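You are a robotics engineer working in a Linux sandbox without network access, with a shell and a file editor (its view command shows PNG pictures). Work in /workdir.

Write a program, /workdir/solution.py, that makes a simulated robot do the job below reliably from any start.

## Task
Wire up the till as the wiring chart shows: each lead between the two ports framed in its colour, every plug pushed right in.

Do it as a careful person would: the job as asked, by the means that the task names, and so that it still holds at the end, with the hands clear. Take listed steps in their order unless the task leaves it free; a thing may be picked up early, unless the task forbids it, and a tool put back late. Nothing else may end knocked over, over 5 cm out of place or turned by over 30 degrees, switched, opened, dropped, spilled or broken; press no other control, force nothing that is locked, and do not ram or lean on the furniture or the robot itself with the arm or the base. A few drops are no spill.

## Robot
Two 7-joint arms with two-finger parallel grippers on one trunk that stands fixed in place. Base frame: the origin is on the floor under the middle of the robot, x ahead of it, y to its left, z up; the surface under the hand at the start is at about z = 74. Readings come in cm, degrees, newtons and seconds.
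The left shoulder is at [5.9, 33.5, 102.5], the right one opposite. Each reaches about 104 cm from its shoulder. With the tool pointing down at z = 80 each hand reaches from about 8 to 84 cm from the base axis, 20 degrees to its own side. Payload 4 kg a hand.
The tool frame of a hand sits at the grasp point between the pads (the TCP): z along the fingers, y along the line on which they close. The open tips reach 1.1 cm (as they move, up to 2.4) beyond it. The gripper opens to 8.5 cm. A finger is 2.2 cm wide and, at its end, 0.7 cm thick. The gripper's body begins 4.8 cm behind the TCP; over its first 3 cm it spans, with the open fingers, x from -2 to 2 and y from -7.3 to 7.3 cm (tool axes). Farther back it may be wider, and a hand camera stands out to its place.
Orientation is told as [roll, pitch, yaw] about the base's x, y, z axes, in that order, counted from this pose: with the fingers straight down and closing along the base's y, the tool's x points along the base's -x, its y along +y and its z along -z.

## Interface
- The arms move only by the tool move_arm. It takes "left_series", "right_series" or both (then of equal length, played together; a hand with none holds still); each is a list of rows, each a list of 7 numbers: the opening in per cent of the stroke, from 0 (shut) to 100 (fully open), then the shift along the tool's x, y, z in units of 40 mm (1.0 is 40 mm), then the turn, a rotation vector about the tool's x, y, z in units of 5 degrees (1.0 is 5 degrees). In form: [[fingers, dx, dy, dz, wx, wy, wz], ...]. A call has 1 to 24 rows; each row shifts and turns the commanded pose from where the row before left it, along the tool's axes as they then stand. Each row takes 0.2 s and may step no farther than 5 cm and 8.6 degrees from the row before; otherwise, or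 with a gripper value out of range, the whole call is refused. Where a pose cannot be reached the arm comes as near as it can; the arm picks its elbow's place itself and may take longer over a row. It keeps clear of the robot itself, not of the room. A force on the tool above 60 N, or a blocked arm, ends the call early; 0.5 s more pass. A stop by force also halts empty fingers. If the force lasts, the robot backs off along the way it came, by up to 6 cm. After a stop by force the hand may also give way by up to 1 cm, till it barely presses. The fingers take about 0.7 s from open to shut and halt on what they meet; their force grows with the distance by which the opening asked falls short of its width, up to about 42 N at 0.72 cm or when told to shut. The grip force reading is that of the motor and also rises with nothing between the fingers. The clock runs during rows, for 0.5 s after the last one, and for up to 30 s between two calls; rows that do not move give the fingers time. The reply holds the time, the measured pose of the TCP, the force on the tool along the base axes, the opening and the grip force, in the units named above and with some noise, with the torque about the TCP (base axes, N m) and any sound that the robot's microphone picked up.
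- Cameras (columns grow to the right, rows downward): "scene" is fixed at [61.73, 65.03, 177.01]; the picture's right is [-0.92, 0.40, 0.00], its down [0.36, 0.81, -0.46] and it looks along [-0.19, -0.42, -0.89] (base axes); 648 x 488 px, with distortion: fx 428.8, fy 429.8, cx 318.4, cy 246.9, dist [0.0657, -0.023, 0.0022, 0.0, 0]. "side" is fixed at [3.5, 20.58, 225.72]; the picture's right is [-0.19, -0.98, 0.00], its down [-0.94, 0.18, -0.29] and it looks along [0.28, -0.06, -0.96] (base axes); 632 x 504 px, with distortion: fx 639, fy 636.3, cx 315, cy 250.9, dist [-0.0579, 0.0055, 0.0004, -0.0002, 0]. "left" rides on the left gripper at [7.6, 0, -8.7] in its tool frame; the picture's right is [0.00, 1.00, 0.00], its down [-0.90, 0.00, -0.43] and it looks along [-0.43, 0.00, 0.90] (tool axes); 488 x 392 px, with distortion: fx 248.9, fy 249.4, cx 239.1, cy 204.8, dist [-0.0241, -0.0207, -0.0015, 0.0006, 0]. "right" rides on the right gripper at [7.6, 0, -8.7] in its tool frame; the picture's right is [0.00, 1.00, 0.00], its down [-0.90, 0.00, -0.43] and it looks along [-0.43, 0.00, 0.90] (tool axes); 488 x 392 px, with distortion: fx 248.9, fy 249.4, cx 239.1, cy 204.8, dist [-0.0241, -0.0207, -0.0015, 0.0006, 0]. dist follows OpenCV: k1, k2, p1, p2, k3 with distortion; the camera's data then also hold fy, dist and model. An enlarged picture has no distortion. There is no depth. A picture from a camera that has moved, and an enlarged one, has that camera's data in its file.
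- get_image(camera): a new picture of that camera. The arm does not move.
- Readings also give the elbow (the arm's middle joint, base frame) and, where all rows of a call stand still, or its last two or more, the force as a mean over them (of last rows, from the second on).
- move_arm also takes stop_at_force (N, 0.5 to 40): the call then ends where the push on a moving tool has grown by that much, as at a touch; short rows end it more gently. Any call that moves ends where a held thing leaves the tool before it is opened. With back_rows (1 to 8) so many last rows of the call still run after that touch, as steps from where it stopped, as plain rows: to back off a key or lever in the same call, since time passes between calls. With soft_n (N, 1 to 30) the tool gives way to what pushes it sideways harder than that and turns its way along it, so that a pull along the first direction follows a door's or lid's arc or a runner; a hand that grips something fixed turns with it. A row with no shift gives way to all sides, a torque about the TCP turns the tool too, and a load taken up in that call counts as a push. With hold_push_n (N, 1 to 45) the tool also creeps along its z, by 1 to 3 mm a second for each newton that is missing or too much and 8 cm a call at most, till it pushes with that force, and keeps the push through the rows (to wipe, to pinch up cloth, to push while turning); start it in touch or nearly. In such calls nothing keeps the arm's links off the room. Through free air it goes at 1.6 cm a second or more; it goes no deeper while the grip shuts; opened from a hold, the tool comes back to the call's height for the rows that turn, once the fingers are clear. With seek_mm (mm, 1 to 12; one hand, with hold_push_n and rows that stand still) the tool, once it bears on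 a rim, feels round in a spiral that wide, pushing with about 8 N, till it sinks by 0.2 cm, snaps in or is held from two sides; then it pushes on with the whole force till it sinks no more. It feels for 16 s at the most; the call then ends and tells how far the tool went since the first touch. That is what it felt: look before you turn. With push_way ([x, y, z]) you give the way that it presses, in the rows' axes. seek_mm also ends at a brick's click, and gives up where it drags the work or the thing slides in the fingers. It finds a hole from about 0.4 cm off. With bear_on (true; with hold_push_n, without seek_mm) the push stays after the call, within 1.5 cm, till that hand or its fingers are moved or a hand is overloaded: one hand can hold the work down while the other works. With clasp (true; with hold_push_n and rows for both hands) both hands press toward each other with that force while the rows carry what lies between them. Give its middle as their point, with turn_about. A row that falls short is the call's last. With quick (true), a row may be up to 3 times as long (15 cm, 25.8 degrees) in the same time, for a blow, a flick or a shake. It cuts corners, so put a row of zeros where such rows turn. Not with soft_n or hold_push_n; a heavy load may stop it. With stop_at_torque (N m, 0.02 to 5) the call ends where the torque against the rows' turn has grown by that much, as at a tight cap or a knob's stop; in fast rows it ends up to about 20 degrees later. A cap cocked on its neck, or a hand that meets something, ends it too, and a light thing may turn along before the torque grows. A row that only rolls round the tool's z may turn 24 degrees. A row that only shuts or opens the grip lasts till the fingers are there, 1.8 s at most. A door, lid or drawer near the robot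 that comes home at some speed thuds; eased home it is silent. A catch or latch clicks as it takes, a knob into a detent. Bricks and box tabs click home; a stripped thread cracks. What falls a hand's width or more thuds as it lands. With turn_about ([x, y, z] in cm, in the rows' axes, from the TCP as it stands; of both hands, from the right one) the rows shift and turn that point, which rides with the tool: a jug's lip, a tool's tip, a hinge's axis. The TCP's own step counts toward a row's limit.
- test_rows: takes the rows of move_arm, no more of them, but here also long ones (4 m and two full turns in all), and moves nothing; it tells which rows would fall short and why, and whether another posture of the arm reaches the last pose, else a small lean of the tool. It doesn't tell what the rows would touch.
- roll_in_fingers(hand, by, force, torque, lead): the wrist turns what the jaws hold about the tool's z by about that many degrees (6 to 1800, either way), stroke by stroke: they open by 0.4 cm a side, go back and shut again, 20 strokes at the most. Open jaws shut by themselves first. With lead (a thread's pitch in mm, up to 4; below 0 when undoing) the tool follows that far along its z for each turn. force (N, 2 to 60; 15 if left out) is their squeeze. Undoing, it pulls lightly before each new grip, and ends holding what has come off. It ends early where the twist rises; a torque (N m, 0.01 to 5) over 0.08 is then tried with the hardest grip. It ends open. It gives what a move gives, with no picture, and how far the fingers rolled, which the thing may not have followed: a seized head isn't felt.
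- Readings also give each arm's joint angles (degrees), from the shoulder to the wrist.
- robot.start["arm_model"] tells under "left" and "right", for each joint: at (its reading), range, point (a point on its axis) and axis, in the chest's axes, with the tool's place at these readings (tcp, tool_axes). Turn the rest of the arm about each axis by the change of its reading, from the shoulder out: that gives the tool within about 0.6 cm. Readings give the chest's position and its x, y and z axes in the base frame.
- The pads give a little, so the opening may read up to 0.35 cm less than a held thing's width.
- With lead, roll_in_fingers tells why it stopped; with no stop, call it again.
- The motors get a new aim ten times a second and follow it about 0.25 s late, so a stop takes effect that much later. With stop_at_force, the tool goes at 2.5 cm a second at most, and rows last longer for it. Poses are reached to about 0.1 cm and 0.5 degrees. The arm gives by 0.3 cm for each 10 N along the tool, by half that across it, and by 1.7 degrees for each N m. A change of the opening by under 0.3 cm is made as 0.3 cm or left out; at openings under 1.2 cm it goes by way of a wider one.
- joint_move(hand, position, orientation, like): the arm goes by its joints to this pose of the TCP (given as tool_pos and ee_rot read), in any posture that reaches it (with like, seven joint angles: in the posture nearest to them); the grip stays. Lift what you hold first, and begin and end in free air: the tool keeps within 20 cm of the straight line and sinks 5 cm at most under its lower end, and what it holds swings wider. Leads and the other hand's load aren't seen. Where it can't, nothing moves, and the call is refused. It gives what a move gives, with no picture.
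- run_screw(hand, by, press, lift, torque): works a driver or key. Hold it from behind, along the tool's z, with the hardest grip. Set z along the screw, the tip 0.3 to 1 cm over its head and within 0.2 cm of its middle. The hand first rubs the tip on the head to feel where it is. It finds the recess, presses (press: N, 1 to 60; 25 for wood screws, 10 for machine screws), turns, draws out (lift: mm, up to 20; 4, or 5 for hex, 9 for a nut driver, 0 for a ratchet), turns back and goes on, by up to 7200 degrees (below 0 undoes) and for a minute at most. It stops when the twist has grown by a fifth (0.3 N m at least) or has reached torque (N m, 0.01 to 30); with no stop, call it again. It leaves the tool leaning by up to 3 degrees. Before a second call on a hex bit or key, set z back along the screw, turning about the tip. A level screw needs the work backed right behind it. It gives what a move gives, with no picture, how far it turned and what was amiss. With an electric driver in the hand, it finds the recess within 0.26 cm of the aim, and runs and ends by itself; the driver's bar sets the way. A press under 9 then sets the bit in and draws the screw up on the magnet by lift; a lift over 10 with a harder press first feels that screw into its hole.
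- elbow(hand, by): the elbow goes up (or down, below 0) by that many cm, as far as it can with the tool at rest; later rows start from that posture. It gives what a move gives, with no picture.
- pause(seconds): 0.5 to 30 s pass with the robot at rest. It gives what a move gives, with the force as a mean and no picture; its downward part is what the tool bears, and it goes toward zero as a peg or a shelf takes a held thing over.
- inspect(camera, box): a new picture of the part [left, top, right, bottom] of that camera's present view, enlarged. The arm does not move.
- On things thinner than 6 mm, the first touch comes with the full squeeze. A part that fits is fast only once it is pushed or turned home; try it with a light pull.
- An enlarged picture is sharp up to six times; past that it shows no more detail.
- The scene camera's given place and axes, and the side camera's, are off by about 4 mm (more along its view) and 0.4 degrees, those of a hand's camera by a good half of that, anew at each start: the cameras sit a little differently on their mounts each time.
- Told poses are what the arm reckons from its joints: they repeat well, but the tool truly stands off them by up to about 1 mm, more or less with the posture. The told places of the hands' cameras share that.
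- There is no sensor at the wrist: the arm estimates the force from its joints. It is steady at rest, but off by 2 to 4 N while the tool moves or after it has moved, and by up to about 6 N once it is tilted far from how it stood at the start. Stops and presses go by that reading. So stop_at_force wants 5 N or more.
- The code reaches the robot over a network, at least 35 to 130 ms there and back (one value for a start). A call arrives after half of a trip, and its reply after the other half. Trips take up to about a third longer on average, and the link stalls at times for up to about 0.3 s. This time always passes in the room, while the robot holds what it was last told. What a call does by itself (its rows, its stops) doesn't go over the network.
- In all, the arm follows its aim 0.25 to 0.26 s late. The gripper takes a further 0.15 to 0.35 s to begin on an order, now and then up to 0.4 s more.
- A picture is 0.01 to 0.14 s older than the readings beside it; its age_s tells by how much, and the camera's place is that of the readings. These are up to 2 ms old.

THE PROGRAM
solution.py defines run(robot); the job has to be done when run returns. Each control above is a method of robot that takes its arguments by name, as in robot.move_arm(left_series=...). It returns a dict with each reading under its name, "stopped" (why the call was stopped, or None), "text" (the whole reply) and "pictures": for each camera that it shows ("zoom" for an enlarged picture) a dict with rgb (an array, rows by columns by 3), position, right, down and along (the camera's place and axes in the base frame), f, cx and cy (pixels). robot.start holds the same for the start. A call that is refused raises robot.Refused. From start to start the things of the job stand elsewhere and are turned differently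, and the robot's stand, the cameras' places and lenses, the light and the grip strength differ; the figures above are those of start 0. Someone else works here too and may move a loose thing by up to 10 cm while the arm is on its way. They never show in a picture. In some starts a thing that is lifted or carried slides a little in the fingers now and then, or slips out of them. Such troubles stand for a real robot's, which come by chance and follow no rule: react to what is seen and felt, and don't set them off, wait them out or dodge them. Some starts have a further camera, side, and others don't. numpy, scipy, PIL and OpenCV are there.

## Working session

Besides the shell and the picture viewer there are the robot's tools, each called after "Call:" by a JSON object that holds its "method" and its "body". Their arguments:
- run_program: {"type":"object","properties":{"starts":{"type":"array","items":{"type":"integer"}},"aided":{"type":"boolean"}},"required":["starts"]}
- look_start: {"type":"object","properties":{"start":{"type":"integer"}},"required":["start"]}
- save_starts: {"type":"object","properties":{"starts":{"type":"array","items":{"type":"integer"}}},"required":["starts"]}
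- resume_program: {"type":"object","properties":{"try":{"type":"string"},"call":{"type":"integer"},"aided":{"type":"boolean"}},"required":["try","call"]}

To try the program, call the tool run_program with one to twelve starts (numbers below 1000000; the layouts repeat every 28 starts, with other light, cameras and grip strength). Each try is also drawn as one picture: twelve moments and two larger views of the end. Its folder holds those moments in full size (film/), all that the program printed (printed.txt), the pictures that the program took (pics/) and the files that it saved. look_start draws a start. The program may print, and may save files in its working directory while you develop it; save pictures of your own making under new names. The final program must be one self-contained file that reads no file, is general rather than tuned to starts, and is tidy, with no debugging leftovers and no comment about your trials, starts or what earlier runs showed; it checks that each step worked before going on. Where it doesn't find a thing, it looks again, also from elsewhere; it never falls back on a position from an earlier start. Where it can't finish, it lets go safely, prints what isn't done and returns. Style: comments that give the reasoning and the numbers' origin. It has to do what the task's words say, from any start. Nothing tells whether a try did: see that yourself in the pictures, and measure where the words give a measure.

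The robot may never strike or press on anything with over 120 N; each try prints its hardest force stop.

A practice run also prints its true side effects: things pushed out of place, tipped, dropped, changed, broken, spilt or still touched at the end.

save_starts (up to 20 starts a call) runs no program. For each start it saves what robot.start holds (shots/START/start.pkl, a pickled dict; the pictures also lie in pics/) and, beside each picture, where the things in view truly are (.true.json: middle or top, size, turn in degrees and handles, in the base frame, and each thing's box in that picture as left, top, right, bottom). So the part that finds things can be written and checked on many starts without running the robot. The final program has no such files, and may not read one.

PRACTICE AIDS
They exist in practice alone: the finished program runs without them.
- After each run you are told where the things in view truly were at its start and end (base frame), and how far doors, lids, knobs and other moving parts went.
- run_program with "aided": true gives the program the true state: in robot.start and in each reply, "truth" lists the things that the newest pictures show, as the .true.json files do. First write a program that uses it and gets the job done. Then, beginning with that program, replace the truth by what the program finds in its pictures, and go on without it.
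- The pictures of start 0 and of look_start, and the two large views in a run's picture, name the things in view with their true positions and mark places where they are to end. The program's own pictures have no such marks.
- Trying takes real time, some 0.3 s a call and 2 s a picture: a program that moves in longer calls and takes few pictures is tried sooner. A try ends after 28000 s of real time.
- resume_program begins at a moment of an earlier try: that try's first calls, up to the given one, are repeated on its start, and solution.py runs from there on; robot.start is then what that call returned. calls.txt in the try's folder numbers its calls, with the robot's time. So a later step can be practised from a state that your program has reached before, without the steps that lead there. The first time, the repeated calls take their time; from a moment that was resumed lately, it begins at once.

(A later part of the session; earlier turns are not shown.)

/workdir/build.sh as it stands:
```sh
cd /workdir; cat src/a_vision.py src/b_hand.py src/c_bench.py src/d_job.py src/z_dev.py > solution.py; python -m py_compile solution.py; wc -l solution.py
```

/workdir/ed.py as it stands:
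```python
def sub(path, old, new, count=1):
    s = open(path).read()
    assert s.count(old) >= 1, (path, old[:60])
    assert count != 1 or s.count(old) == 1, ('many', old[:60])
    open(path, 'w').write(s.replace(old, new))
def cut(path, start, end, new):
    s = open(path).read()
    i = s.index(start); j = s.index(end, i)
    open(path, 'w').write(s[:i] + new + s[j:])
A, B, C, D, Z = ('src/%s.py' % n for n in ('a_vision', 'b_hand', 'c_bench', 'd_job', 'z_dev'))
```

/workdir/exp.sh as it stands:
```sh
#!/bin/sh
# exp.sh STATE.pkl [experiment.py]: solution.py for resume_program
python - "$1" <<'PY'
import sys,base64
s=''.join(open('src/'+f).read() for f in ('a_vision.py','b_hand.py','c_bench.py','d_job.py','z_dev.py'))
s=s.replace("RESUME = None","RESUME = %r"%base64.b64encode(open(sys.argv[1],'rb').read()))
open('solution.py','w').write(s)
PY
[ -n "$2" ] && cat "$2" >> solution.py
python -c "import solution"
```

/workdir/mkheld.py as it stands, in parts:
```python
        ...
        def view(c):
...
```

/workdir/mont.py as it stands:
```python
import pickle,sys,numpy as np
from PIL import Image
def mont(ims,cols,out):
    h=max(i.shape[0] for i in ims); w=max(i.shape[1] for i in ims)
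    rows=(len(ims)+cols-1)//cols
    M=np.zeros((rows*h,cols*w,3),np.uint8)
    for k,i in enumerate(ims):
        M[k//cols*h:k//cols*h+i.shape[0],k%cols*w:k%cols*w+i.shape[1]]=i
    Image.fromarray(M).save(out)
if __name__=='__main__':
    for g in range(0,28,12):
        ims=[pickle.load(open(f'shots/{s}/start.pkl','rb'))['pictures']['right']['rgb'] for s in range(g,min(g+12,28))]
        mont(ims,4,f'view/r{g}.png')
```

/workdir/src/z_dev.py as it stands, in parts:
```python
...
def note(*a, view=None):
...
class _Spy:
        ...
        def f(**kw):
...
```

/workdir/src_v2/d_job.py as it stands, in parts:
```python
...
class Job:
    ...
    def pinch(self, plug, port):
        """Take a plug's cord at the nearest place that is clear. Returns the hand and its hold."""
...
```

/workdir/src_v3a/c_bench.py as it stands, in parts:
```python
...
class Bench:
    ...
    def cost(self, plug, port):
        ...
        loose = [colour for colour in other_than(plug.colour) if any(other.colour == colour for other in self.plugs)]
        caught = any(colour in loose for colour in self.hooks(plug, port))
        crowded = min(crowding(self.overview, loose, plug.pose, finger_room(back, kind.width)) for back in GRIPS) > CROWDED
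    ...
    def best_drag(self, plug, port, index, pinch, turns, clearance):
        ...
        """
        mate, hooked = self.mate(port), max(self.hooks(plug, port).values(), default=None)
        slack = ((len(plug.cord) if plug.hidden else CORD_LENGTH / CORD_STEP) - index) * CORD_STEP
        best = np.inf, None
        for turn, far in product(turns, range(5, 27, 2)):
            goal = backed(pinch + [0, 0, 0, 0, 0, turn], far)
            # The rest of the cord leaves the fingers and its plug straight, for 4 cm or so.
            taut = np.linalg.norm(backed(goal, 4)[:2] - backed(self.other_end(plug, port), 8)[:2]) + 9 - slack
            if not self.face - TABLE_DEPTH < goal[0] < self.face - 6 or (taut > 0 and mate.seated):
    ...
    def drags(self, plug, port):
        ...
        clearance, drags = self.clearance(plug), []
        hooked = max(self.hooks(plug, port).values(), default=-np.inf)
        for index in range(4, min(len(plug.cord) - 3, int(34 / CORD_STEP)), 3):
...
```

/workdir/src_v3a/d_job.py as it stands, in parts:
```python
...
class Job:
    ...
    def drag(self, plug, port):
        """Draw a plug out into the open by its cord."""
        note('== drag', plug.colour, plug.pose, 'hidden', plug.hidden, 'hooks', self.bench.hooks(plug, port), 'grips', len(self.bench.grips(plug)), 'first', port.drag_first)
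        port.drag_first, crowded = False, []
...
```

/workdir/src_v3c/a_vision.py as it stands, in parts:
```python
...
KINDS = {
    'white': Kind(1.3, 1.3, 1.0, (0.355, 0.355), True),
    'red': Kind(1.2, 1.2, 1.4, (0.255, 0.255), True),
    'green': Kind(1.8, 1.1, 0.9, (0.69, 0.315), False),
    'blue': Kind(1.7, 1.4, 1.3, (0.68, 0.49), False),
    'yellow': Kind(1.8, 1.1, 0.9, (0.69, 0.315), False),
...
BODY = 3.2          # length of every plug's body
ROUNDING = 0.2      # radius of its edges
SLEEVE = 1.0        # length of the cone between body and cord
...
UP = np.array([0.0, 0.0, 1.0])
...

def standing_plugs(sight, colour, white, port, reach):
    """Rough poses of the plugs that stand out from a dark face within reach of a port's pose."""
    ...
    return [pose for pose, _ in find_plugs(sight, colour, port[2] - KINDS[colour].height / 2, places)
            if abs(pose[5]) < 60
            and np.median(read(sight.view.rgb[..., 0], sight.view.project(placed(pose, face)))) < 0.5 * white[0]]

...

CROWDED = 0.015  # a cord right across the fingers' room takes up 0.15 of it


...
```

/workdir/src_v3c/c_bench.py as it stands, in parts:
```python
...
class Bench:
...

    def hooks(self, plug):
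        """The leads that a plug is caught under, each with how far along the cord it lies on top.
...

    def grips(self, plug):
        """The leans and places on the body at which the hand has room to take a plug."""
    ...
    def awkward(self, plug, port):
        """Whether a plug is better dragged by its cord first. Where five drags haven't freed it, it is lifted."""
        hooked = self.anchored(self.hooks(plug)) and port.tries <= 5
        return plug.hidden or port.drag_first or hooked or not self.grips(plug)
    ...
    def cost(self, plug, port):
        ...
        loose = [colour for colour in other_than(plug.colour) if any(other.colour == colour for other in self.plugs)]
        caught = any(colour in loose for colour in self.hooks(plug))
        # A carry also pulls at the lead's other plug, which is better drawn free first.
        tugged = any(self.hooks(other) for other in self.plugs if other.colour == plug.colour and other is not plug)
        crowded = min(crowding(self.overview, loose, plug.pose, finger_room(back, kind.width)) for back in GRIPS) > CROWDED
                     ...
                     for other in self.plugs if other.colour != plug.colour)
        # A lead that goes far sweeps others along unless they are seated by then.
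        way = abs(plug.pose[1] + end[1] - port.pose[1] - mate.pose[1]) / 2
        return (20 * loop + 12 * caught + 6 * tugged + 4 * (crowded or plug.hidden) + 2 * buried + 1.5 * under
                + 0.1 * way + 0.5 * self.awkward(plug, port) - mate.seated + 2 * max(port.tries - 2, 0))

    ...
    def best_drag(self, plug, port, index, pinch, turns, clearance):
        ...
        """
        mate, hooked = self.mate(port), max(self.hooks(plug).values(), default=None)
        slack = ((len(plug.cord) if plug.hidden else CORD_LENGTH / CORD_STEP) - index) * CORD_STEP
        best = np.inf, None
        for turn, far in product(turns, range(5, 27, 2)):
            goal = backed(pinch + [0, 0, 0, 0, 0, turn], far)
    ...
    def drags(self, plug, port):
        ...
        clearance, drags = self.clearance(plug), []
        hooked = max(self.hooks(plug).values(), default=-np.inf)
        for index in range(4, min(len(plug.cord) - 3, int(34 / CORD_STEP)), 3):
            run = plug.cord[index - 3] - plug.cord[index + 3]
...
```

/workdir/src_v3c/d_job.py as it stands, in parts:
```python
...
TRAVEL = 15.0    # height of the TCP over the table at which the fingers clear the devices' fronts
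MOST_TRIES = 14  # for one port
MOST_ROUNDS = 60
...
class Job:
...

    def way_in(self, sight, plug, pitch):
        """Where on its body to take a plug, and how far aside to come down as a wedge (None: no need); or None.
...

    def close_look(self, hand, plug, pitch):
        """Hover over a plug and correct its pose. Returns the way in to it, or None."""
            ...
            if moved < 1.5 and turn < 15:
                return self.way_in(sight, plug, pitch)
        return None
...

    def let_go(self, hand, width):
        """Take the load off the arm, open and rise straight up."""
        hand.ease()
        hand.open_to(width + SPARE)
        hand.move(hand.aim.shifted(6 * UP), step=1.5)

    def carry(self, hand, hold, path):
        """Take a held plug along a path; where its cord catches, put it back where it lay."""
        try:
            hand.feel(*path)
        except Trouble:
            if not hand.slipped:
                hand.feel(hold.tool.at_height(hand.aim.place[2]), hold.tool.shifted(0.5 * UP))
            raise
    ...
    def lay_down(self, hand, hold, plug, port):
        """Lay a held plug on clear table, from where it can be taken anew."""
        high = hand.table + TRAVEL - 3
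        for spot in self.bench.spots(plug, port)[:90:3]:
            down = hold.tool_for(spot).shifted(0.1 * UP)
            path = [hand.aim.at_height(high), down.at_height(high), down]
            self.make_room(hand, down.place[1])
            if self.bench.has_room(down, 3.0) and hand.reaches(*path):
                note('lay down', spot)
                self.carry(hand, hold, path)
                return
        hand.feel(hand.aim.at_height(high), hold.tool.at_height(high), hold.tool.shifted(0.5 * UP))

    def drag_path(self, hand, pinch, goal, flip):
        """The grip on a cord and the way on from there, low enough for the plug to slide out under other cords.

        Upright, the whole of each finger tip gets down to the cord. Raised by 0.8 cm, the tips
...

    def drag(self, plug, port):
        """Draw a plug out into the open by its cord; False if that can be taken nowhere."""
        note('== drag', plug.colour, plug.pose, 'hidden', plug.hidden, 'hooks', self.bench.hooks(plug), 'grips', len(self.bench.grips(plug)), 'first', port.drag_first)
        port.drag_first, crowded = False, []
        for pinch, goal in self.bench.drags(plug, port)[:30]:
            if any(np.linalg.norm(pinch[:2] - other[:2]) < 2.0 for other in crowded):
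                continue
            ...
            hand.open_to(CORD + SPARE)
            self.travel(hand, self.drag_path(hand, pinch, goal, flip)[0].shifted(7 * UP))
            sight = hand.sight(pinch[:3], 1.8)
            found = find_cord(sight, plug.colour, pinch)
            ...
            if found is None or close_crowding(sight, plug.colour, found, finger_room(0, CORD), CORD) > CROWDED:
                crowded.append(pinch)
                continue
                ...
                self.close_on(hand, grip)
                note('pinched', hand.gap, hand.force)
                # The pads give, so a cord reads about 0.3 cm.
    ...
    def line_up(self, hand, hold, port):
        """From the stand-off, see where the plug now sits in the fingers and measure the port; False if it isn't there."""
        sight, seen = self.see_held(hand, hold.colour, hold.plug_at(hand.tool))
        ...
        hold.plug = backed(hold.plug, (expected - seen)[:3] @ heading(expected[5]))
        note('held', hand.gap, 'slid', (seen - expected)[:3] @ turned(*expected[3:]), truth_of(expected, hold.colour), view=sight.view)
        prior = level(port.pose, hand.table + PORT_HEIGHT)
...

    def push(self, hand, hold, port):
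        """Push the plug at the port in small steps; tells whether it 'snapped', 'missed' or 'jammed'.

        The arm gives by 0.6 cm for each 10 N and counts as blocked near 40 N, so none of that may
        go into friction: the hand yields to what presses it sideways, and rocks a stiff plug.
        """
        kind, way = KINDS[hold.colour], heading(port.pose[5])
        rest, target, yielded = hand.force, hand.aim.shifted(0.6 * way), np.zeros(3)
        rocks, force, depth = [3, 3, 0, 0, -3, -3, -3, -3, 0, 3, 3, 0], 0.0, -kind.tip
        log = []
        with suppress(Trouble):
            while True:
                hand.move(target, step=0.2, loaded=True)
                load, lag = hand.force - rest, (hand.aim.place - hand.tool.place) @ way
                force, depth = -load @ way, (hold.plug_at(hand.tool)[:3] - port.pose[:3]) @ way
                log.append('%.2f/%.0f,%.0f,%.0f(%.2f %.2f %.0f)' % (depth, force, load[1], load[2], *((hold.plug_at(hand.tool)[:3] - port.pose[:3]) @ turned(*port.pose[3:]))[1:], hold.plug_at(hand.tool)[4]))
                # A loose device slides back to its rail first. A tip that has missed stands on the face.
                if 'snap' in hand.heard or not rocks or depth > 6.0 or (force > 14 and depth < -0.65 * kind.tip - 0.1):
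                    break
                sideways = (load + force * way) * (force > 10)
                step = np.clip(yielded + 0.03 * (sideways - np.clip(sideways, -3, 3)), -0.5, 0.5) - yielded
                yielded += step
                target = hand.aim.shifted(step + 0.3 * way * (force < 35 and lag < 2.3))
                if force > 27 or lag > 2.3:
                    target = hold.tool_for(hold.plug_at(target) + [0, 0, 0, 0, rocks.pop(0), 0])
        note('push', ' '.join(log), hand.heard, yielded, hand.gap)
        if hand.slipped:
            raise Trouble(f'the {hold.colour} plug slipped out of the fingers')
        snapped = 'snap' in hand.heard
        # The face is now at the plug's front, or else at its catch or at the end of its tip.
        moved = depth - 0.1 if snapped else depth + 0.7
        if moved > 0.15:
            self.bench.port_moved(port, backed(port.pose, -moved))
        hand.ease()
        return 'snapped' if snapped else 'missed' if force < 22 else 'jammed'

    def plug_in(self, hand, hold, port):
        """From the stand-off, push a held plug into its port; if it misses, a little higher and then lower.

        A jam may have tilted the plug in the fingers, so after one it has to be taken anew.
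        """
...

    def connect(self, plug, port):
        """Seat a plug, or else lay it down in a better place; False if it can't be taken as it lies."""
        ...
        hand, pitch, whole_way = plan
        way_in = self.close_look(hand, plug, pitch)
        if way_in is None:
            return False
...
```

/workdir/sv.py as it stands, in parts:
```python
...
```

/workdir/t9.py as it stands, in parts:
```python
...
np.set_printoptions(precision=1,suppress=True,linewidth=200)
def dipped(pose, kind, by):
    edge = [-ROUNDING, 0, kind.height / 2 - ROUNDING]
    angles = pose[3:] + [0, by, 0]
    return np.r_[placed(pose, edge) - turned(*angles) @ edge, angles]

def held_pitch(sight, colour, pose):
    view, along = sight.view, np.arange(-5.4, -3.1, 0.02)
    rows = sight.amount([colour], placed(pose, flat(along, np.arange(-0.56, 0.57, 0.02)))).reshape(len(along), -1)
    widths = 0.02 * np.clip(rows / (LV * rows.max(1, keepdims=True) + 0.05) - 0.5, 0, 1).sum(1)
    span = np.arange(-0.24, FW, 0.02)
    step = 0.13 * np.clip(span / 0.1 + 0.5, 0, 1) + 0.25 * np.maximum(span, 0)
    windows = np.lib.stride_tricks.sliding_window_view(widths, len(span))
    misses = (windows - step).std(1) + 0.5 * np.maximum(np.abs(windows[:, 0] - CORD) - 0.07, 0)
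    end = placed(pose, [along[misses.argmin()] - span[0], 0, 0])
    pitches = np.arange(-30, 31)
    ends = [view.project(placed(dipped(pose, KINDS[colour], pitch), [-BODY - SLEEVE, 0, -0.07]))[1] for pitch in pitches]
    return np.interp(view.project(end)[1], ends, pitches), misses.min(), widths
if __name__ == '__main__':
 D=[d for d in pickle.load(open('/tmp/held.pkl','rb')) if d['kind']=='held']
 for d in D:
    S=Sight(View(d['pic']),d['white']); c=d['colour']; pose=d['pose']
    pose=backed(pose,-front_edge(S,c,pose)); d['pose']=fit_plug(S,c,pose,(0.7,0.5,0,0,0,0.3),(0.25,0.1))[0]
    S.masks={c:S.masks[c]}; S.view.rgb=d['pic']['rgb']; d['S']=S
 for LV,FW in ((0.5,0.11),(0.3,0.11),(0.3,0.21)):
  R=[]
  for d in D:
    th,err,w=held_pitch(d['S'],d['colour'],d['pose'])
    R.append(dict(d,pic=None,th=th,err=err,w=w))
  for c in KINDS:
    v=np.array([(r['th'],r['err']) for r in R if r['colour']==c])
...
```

```bash
cd /workdir && cat > p1.py <<'E'
from ed import *
sub(A, '''def standing_plugs(''', '''def dipped(pose, kind, by):
    """A held plug's pose after its tip has dipped by an angle. A load at its sleeve turns it about its front edge."""
    edge = [-ROUNDING, 0, kind.height / 2 - ROUNDING]
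    angles = pose[3:] + [0, by, 0]
    return np.r_[placed(pose, edge) - turned(*angles) @ edge, angles]


def held_dip(sight, colour, pose):
    """By how many degrees a held plug dips against this pose, or 0 where the picture doesn't tell.

    With the front edge in its place, the dip shows in where the sleeve ends: going forward, the
    lead's width there steps up by 0.13 cm and then grows by a quarter of the way.
    """
    along = np.arange(-5.4, -3.1, 0.02)
    rows = sight.amount([colour], placed(pose, flat(along, np.arange(-0.56, 0.57, 0.02)))).reshape(len(along), -1)
    widths = 0.02 * np.clip(rows / (0.3 * rows.max(1, keepdims=True) + 0.05) - 0.5, 0, 1).sum(1)
    span = np.arange(-0.24, 0.11, 0.02)
    step = 0.13 * np.clip(span / 0.1 + 0.5, 0, 1) + 0.25 * np.maximum(span, 0)
    windows = np.lib.stride_tricks.sliding_window_view(widths, len(span))
    misses = (windows - step).std(1) + 0.5 * np.maximum(np.abs(windows[:, 0] - CORD) - 0.07, 0)
    end = sight.view.project(placed(pose, [along[misses.argmin()] - span[0], 0, 0]))
    dips = np.arange(-30, 31)
    ends = [sight.view.project(placed(dipped(pose, KINDS[colour], dip), [-BODY - SLEEVE, 0, -0.07])) for dip in dips]
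    dip = np.interp(end[1], np.array(ends)[:, 1], dips)
    note('dip', dip, misses.min() * 100)
    return dip if misses.min() < 0.035 and abs(dip) < 30 else 0.0


def standing_plugs(''')
sub(A, "if abs(pose[5]) < 60\n", "if abs(pose[5]) < 120\n")

# hooks
cut(C, "    def hooks(self, plug):", "    def grips(self, plug):", '''    def overstretched(self, colour, port):
        """Whether a wired lead would haul its devices along if it rode on a plug to this port.

        A carried plug's sleeve passes some 9 cm off the line of the seated ones, and the devices may give 4 cm.
        """
        return sum(np.hypot(port.pose[1] - own.first[1], 9.0) for own in self.ports if own.colour == colour) > CORD_LENGTH + 4

    def hooks(self, plug, port):
        """The leads that a plug is caught under, each with how far along the cord it lies on top.

        Lifted from there, the plug would wind the two leads round each other. Leads wired side
        by side have slack enough for that. With 8 cm or more between their ports they would pull
        each other tight, and haul the devices along. The cord's far half is the other plug's affair.
        """
        def harmful(colour):
            theirs = [other for other in self.ports if other.colour == colour]
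            gaps = [other.first[1] - own.first[1] for other in theirs for own in (port, self.mate(port))]
            apart = all(gap > 8 for gap in gaps) or all(gap < -8 for gap in gaps)
            return apart or (all(other.seated for other in theirs) and self.overstretched(colour, port))

        near = 0.58 * CORD_LENGTH
        return {colour: lengths[lengths < near].max() for colour, lengths in plug.under.items()
                if lengths.min() < near and harmful(colour)}

''')
sub(C, "self.anchored(self.hooks(plug)) and", "self.anchored(self.hooks(plug, port)) and")
sub(C, "for colour in self.hooks(plug))", "for colour in self.hooks(plug, port))")
sub(C, "any(self.hooks(other) for other in self.plugs if other.colour == plug.colour and other is not plug)",
       "any(self.hooks(other, mate) for other in self.plugs if other.colour == plug.colour and other is not plug)")
sub(C, '''        # A lead that goes far sweeps''', '''        # Once its lead is wired, a plug that lies between the two ports may be caught under it.
        trapped = mate.seated and any(
            (other.pose[1] - port.pose[1]) * (other.pose[1] - mate.pose[1]) < 60 and self.overstretched(plug.colour, goal)
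            for other, goal in self.pairs() if other is not plug)
        # A lead that goes far sweeps''')
sub(C, '''        return (20 * loop + 12 * caught + 6 * tugged + 4 * (crowded or plug.hidden) + 2 * buried + 1.5 * under
                + 0.1 * way +''', '''        return (20 * loop + 12 * caught + 9 * trapped + 6 * tugged + 4 * (crowded or plug.hidden) + 2 * buried
                + 1.5 * under + 0.1 * way +''')
sub(C, '''max(self.hooks(plug).values(), default=None)
        slack = ((len(plug.cord) if plug.hidden else CORD_LENGTH / CORD_STEP) - index) * CORD_STEP
        best = np.inf, None
''', '''max(self.hooks(plug, port).values(), default=None)
        slack = ((len(plug.cord) if plug.hidden else CORD_LENGTH / CORD_STEP) - index) * CORD_STEP
        best = np.inf, None
        # Pushed toward a seated plug, a short piece of cord rears up into the fingers' links.
        if mate.seated and slack < 19:
            return best
''')
sub(C, "max(self.hooks(plug).values(), default=-np.inf)", "max(self.hooks(plug, port).values(), default=-np.inf)")
sub(C, "for index in range(4, min(", "for index in range(5, min(")
sub(D, "self.bench.hooks(plug)", "self.bench.hooks(plug, port)")

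# way in
cut(D, "    def way_in(", "    def close_look(", '''    def way_in(self, sight, plug, pitch, allowed):
        """Where on its body to take a plug, and how far aside to come down as a wedge (None: no need); or None.

        Shut fingers get down past a cord that hangs over the plug, and sweep it aside as they open.
        `allowed` is the share of their room that other leads may take up.
        """
        kind, ways = KINDS[plug.colour], []
        for back in (back for lean, back in self.bench.grips(plug) if lean == pitch):
            crowd = close_crowding(sight, plug.colour, plug.pose, finger_room(back, kind.width), kind.width)
            if crowd < FREE:
                return back, None
            if crowd < allowed:
                ways.append((100 * crowd, back, None))
            for aside in np.arange(-2.4, 2.5, 0.6):
                entry = grip_pose(plug.pose, kind, pitch, back).shifted(aside * heading(plug.pose[5] + 90) + UP)
                rest = close_crowding(sight, plug.colour, plug.pose, wedge_room(back, aside), kind.width)
                if rest < allowed and self.bench.has_room(entry, 0.0):
                    ways.append((100 * rest + 20 * crowd + 0.3 * abs(aside) + 0.3 * abs(back - GRIP_AT), back, aside))
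        return min(ways, key=lambda way: way[0])[1:] if ways else None

''')
sub(A, "CROWDED = 0.015  # a cord right across the fingers' room takes up 0.15 of it\n",
"""# Shares of the fingers' room; a cord right across it takes up 0.15.
FREE = 0.005
CROWDED = 0.015
""")
sub(D, "def close_look(self, hand, plug, pitch):", "def close_look(self, hand, plug, pitch, allowed):")
sub(D, "return self.way_in(sight, plug, pitch)", "return self.way_in(sight, plug, pitch, allowed)")
sub(D, "        way_in = self.close_look(hand, plug, pitch)\n", """        # Each drag has its risk too, so the more have been made, the less room will do.
        way_in = self.close_look(hand, plug, pitch, FREE * np.clip(2 * port.tries - 2, 1, 6))
""")

# lay down
cut(D, "        high = hand.table + TRAVEL - 3\n", "    def drag_path(", '''        high = hand.table + TRAVEL - 3
        for spot in self.bench.spots(plug, port)[:90:3]:
            # At the height and lean of the grasp the finger tips clear the table, however the plug has dipped.
            down = hold.tool_for(np.r_[spot[:2], hold.plug[2:5], spot[5]]).shifted(0.1 * UP)
            path = [hand.aim.at_height(high), down.at_height(high), down.shifted(2 * UP)]
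            self.make_room(hand, down.place[1])
            if self.bench.has_room(down, 3.0) and hand.reaches(*path, down):
                note('lay down', spot)
                self.carry(hand, hold, path)
                hand.feel(down)
                return
        hand.feel(hand.aim.at_height(high), hold.tool.at_height(high), hold.tool.shifted(0.5 * UP))

''')

# drag
sub(D, '''    def drag(self, plug, port):''', '''    def see_cord(self, hand, colour, pinch, hover):
        """The cord's pose near a pinch, if it lies there on the table with room for the fingers; else None.

        A cord taken in the air may leave its plug hanging on the fingers. From 5 cm aside and
        18 cm up, one that is 1.2 cm too high seems to lie 0.35 cm off.
        """
        self.travel(hand, hover)
        sight = hand.sight(pinch[:3], 1.8)
        found = find_cord(sight, colour, pinch)
        note('pinch', hand.name, pinch, found, found is not None and close_crowding(sight, colour, found, finger_room(0, CORD), CORD), view=sight.view)
        if found is None or close_crowding(sight, colour, found, finger_room(0, CORD), CORD) > CROWDED:
            return None
        for aside in (heading(found[5] + 90), heading(found[5] - 90)):
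            second = hover.shifted(5 * aside)
            if self.bench.has_room(second, CORD + SPARE) and hand.reaches(second):
                hand.move(second, rest=1)
                again = find_cord(hand.sight(found[:3], 1.8), colour, found)
                note('parallax', again is not None and (found - again)[:3] @ aside)
                return found if again is not None and abs((again - found)[:3] @ aside) < 0.35 else None
        return None

    def drag(self, plug, port):''')
cut(D, "            self.travel(hand, self.drag_path(hand, pinch, goal, flip)[0].shifted(7 * UP))\n", "                crowded.append(pinch)", '''            found = self.see_cord(hand, plug.colour, pinch, self.drag_path(hand, pinch, goal, flip)[0].shifted(7 * UP))
            if found is None:
''')
sub(D, "port.drag_first, crowded = False, []", "port.drag_first, unfit = False, []")
sub(D, "for other in crowded):", "for other in unfit):")
sub(D, "crowded.append(pinch)", "unfit.append(pinch)")
sub(D, "self.bench.drags(plug, port)[:30]", "self.bench.drags(plug, port)[:45]")
sub(D, "note('pinched', hand.gap, hand.force)", "note('pinched', hand.gap, hand.force, 'goal', goal)")

# let go
cut(D, "    def let_go(", "    def carry(", '''    def let_go(self, hand, width):
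        """Take the load off the arm, open and rise straight up.

        Once the tips are over what lies on the table, they open wide enough for any plug to slip through.
        """
        hand.ease()
        hand.open_to(width + SPARE)
        hand.move(hand.aim.shifted(1.5 * UP), step=1.5)
        if width < 1.0:
            hand.open_to(3.5)
        hand.move(hand.aim.shifted(4.5 * UP), step=1.5)

''')

# line up
sub(D, '''see where the plug now sits in the fingers and measure the port; False if it isn't there."""''', '''see how the plug now sits in the fingers and measure the port; False if it isn't there."""''')
sub(D, '''        note('held', hand.gap,''', '''        # The measure scatters by about 1 degree, and a socket takes a plug that is 3 off.
        dip = held_dip(sight, hold.colour, seen)
        if abs(dip) > 3.5:
            hold.plug = dipped(hold.plug, KINDS[hold.colour], dip)
        note('held', hand.gap,''')
cut(D, "    def push(", "    def connect(", '''    def push(self, hand, hold, port):
        """Push the plug at the port in small steps; True if it snaps in.

        The arm gives by 0.6 cm for each 10 N and counts as blocked near 40 N, so none of that may
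        go into friction: the hand yields to what presses it sideways, and rocks a stiff plug.
        """
        kind, way = KINDS[hold.colour], heading(port.pose[5])
        rest, height, target, yielded = hand.force, hand.tool.place[2], hand.aim.shifted(0.6 * way), np.zeros(3)
        rocks, depth, buckled = list(ROCKS), -kind.tip, False
        log = []
        with suppress(Trouble):
            while True:
                hand.move(target, step=0.2, loaded=True)
                load, lag = hand.force - rest, (hand.aim.place - hand.tool.place) @ way
                force, depth = -load @ way, (hold.plug_at(hand.tool)[:3] - port.pose[:3]) @ way
                log.append('%.2f/%.0f,%.0f,%.0f(%.2f %.2f %.0f)' % (depth, force, load[1], load[2], *((hold.plug_at(hand.tool)[:3] - port.pose[:3]) @ turned(*port.pose[3:]))[1:], hold.plug_at(hand.tool)[4]))
                # A tip in its socket keeps the hand at its height. One that has missed stands on the face,
                # or the plug folds over in the fingers.
                buckled = len(rocks) == len(ROCKS) and abs(hand.tool.place[2] - height) > 0.35
                missed = force > 14 and depth < -0.65 * kind.tip - 0.1
                # A loose device slides back to its rail first.
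                if 'snap' in hand.heard or buckled or missed or not rocks or depth > 6.0:
                    break
                sideways = (load + force * way) * (force > 10)
                step = np.clip(yielded + 0.03 * (sideways - np.clip(sideways, -3, 3)), -0.5, 0.5) - yielded
                yielded += step
                target = hand.aim.shifted(step + 0.3 * way * (force < 35 and lag < 2.3))
                if force > 27 or lag > 2.3:
                    target = hold.tool_for(hold.plug_at(target) + [0, 0, 0, 0, rocks.pop(0), 0])
        note('push', ' '.join(log), hand.heard, yielded, hand.gap, 'BUCKLED' * int(buckled))
        if hand.slipped:
            raise Trouble(f'the {hold.colour} plug slipped out of the fingers')
        snapped = 'snap' in hand.heard
        # The face is now at the plug's front, or else at its catch or at the end of its tip.
        moved = depth - 0.1 if snapped else depth + 0.7 * (not buckled)
        if moved > 0.15:
            self.bench.port_moved(port, backed(port.pose, -moved))
        hand.ease()
        return snapped

    def plug_in(self, hand, hold, port):
        """From the stand-off, push a held plug into its port; if it won't go, a little higher and then lower."""
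        kind = KINDS[hold.colour]
        port.lost = not self.line_up(hand, hold, port)
        for lift in (0.0, 0.1, -0.1):
            start, seat = (hold.tool_for(backed(port.pose, out, lift)) for out in (kind.tip + 0.3, -1.0))
            # The hand makes up for a dip as far as it can. More than upright, its body would meet the screens.
            lean = np.degrees(np.arcsin(start.axes[:, 2] @ heading(port.pose[5])))
            if port.lost or not 2 < lean < 32 or not hand.reaches(start, seat):
                return
            port.seated = True
            hand.move(start, step=0.8, rest=1)
            hand.settle(start, 0.04)
            if self.push(hand, hold, port):
                return
            hand.feel(hand.aim.shifted(-1.5 * heading(port.pose[5])), hold.tool_for(backed(port.pose, STAND_OFF)))
            # If the port isn't to be seen now, its device has come along on the plug.
            port.seated = port.lost = not self.line_up(hand, hold, port)

''')
sub(D, "MOST_TRIES = 14", "ROCKS = (3, 3, 0, 0, -3, -3, -3, -3, 0, 3, 3, 0)  # steps of pitch for a stiff plug: nose down, up and back\nMOST_TRIES = 14")
E
python p1.py && sh build.sh && python undef.py | tail -1; sh exp.sh runs/022_start23/state0162.pkl; grep -h "push" runs/022_*/log.txt | python -c "
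import sys,re,numpy as np
o=[]
for l in sys.stdin:
    v=re.findall(r'(\S+)/(-?\d+),\S+?\((\S+) (\S+) (\S+)\)',l)
    if not v: continue
    z=[float(x[3]) for x in v]; f=[float(x[1]) for x in v]
    k=next((i for i,x in enumerate(f) if x>27),len(f)-1)
    o.append((max(abs(np.array(z[:k+1])-z[0])),'snap' in l))
o=np.array(o); print(np.sort(o[o[:,1]==1,0])[-12:], np.sort(o[o[:,1]==0,0]))"
```

```text
1934 solution.py
unused globals []
[0.08 0.08 0.09 0.09 0.09 0.1  0.12 0.13 0.15 0.18 0.18 0.19] [0.01 0.02 0.03 0.06 0.06 0.06 0.07 0.12 0.13 0.2  0.71]
```

```bash
cd /workdir && grep -c "held_dip\|overstretched\|see_cord\|ROCKS" solution.py && grep -n "^RESUME" solution.py | cut -c1-40; ls runs | tail -3
```

```text
10
1893:RESUME = b'gASVWQ0AAAAAAAB9lCiMBGZh
022_start9
023_start19
024_start19
```

Call:
{"method": "resume_program", "body": {"try": "022_start23", "call": 161}}

```text
start 23: the program ran to its end; ended at 936 s after 590 calls; force stops 0; side effects: none; picture: runs/025_start23/film.png
truly, at the start (base frame, cm): yellow lead middle [33.1, 20.4, 74.4]; yellow plug middle [46.4, 15.4, 74.6], turned -85.0 degrees; yellow plug middle [44.9, 25.4, 74.5], turned -95.0 degrees; blue lead middle [36.4, 32.0, 74.4]; blue plug middle [49.9, 34.0, 74.7], turned -65.0 degrees; blue plug middle [45.2, 42.5, 74.7], turned -60.0 degrees; green lead middle [42.3, -15.5, 74.3]; green plug middle [53.9, -8.5, 74.5], turned -81.0 degrees; green plug middle [55.5, -18.4, 74.5], turned -81.0 degrees; red lead middle [41.5, 10.3, 74.4]; red plug middle [55.4, 10.7, 74.6], turned -109.0 degrees; red plug middle [52.0, 1.3, 74.6], turned -111.0 degrees; white lead middle [32.4, -22.7, 74.3]; white plug middle [43.2, -14.3, 74.7], turned -72.0 degrees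; white plug middle [45.9, -23.9, 74.6], turned -74.0 degrees; receipt printer middle [65.8, 29.0, 79.9], turned -91.0 degrees
truly, at the end (base frame, cm): yellow lead middle [49.2, 29.0, 76.0]; yellow plug middle [59.9, 15.7, 78.0], turned -88.0 degrees; yellow plug middle [59.6, 42.6, 78.0], turned -80.0 degrees; blue lead middle [48.0, 19.7, 75.8]; blue plug middle [60.1, 10.3, 78.0], turned -91.0 degrees; blue plug middle [60.1, 28.9, 78.0], turned -90.0 degrees; green lead middle [48.8, -5.2, 76.1]; green plug middle [59.9, 4.7, 78.0], turned -89.0 degrees; green plug middle [59.9, -15.5, 78.0], turned -91.0 degrees; red lead middle [48.8, -12.3, 76.0]; red plug middle [60.1, -0.7, 78.0], turned -91.0 degrees; red plug middle [60.2, -25.3, 78.0], turned -90.0 degrees; white lead middle [49.5, -20.8, 75.9]; white plug middle [59.8, -6.4, 77.9], turned -88.0 degrees; white plug middle [59.8, -35.7, 78.0], turned -95.0 degrees; receipt printer middle [68.1, 28.9, 79.9], turned -90.0 degrees
All ten plugs were seen to be right in.
```

```bash
cd /workdir && grep -E "==|pinch|parallax|TROUBLE|dip|costs" runs/025_start23/log.txt | cut -c1-200 | head -60; python sv.py 025_start23:7,60 2>&1 | tail -1
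```

```text
[6] costs r1:9.3y r10:35.3y g-8:3.6wb b34:7.4y b43:25.0y y16:20.0rb y25:10.9rb 
[6] == drag green [55.77 -8.16 74.44  0.    0.   12.  ] hidden False hooks {'white': np.float64(27.6)} grips 6 first False 
[12] pinch right [46.24 -9.93 74.29  0.    0.    6.67] [46.22 -9.75 74.29  0.    0.    6.67] 0.00  #2
[15] parallax -0.06 
[19] pinched 0.31 [0.9 0.5 1.3] goal [ 33.33 -11.44  74.29   0.     0.     6.67] 
[34] costs r1:11.3y r10:35.3y g-8:3.6wb b34:7.4y b43:25.0y y16:20.0rb y25:10.9rb 
[34] == drag green [43.88 -7.84 74.44  0.    0.   18.  ] hidden False hooks {'white': np.float64(27.1)} grips 12 first False 
[40] pinch right [37.5  -9.88 74.4   0.    0.   20.  ] [37.45 -9.75 74.4   0.    0.   20.  ] 0.00  #4
[43] parallax -0.02 
[47] pinched 0.25 [-0.8  0.5  2.4] goal [ 32.8  -11.59  74.4    0.     0.    20.  ] 
[62] costs r1:9.7y r10:35.3y g-7:3.6wb b34:7.4y b43:25.0y y16:20.0rb y25:10.9rb 
[62] == drag green [39.15 -6.95 74.44  0.    0.   36.  ] hidden False hooks {'white': np.float64(26.400000000000002)} grips 12 first False 
[69] pinch right [ 32.19 -20.27  74.09   0.     0.   119.83] [ 32.07 -20.34  74.09   0.     0.   119.83] 0.00  #6
[72] parallax -0.02 
[76] pinched 0.31 [-1.   0.4  2. ] goal [ 34.67 -24.61  74.09   0.     0.   119.83] 
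[91] costs r1:9.3y r10:35.3y g-9:5.7wb b34:7.4y b43:25.0y y16:20.0rb y25:10.9rb 
[91] == drag green [37.16 -8.53 74.44  0.    0.   66.  ] hidden False hooks {'white': np.float64(24.6)} grips 12 first False 
[97] pinch right [  47.23  -23.04   74.09    0.      0.   -121.  ] [  47.04  -22.93   74.09    0.      0.   -118.  ] 0.00  #8
[100] parallax 0.14 
[104] pinched 0.25 [-0.8 -0.4  3.1] goal [  49.81  -18.75   74.09    0.      0.   -121.  ] 
[119] costs r1:9.3y r10:35.3y g-8:7.6wb b34:7.4y b43:25.0y y16:20.0rb y25:10.9rb 
[120] == blue ('left', -12.0, True) [51.32 34.46 74.72  0.    0.   24.  ] [60.57 10.18 77.89  0.    0.   -0.06] 
[134] dip -0.30 0.92 
[160] costs r1:10.9by r10:41.4by g-8:7.6wb b43:2.2y y16:20.0rb y25:11.9rb 
[161] == blue ('left', -12.0, True) [46.14 43.03 74.72  0.    0.   78.  ] [59.34 29.03 78.05  0.    0.   -0.68] 
[175] dip -0.30 0.94 
[211] costs r1:9.4by r10:35.9by g-8:6.1wb y16:18.6rb y24:8.4rb 
[211] == drag green [36.84 -7.82 74.44  0.    0.   78.  ] hidden False hooks {'white': np.float64(21.700000000000003)} grips 12 first False 
[218] pinch right [  49.73  -22.19   74.09    0.      0.   -105.33] [ 49.44 -22.11  74.09   0.     0.   -99.33] 0.00  #24
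[221] parallax 0.30 
[225] pinched 0.25 [-1.5  1.6  3.8] goal [  51.05  -17.36   74.09    0.      0.   -105.33] 
[240] costs r1:9.4by r10:35.9by g-8:8.1wb y16:18.6rb y24:8.4rb 
[243] == green ('right', -12.0, True) [36.82 -7.65 74.44  0.    0.   84.  ] [60.48  4.65 78.02  0.    0.    0.37] 
[257] dip -0.72 0.82 
[285] costs r1:9.4gby r10:35.9gby y16:18.4rb y24:8.4rb 
[286] == yellow ('left', -12.0, True) [49.51 23.91 74.57  0.    0.    0.  ] [59.17 41.97 78.11  0.    0.    9.23] 
[300] dip -4.28 0.65 
[334] costs r1:9.3gby r10:35.8gby y15:16.6r 
[337] == red ('right', -12.0, True) [ 53.42   0.61  74.49   0.     0.   -24.  ] [ 61.42 -25.35  78.1    0.     0.    -0.28] 
[356] dip -2.28 0.51 
[383] costs r9:0.0 y4:-0.4 
[386] == yellow ('left', -12.0, True) [ 51.2    3.94  74.57   0.     0.   -42.  ] [60.85 15.8  77.89  0.    0.   -0.28] 
[391] == drag yellow [ 50.98   3.8   74.57   0.     0.   -47.07] hidden False hooks {} grips 3 first False 
[397] pinch left [ 46.53   8.66  74.52   0.     0.   -69.06] [ 46.74   8.74  74.52   0.     0.   -57.06] 0.00  #48
[400] parallax 0.26 
[404] pinched 0.25 [ 0.  -0.1 -0.7] goal [ 37.8   10.85  74.52   0.     0.   -14.06] 
[419] costs r9:-0.0 y9:-0.7 
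[420] == yellow ('left', -12.0, True) [ 43.35   8.87  74.57   0.     0.   -36.  ] [60.85 15.8  77.89  0.    0.   -0.28] 
[434] dip 0.76 0.60 
[461] costs r9:-0.0 
[461] == drag red [54.11  9.17 74.62  0.    0.   66.  ] hidden False hooks {} grips 0 first False 
[469] pinch left [49.99  0.42 74.39  0.    0.   55.  ] [49.75  0.59 74.39  0.    0.   55.  ] 0.00  #57
[472] parallax -0.06 
[476] pinched 0.31 [ 0.   0.8 -0.2] goal [43.68 -8.59 74.39  0.    0.   55.  ] 
[493] costs r-1:-1.0 
[496] == red ('right', -12.0, True) [49.61 -1.1  74.49  0.    0.   60.  ] [60.98 -0.61 78.02  0.    0.   -1.84] 
[510] dip -1.12 0.75 
```

```bash
cd /workdir && cat > p2.py <<'E'
from ed import *
cut(C, "    def hooks(self, plug, port):", "    def grips(self, plug):", '''    def hooks(self, plug, port):
        """The leads that a plug is caught under, each with how far along the cord it lies on top.

        Lifted from there, the plug would wind the two leads round each other. Leads wired side
        by side have slack enough for that. With 8 cm or more between their ports they would pull
        each other tight, and haul the devices along; the cord's far half is the other plug's affair.
        And a wired lead within 14 cm has the plug inside its bow, and would ride on the sleeve.
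        """
        hooks = {}
        for colour, lengths in plug.under.items():
            theirs = [other for other in self.ports if other.colour == colour]
            gaps = np.array([other.first[1] - own.first[1] for other in theirs for own in (port, self.mate(port))])
            rides = all(other.seated for other in theirs) and self.overstretched(colour, port)
            near = 0.58 * CORD_LENGTH if all(gaps > 8) or all(gaps < -8) else 14.0 if rides else -np.inf
            if lengths.min() < near:
                hooks[colour] = lengths[lengths < near].max()
        return hooks

''')
E
python p2.py && sh build.sh && python undef.py | tail -1
```

```text
1935 solution.py
unused globals []
```

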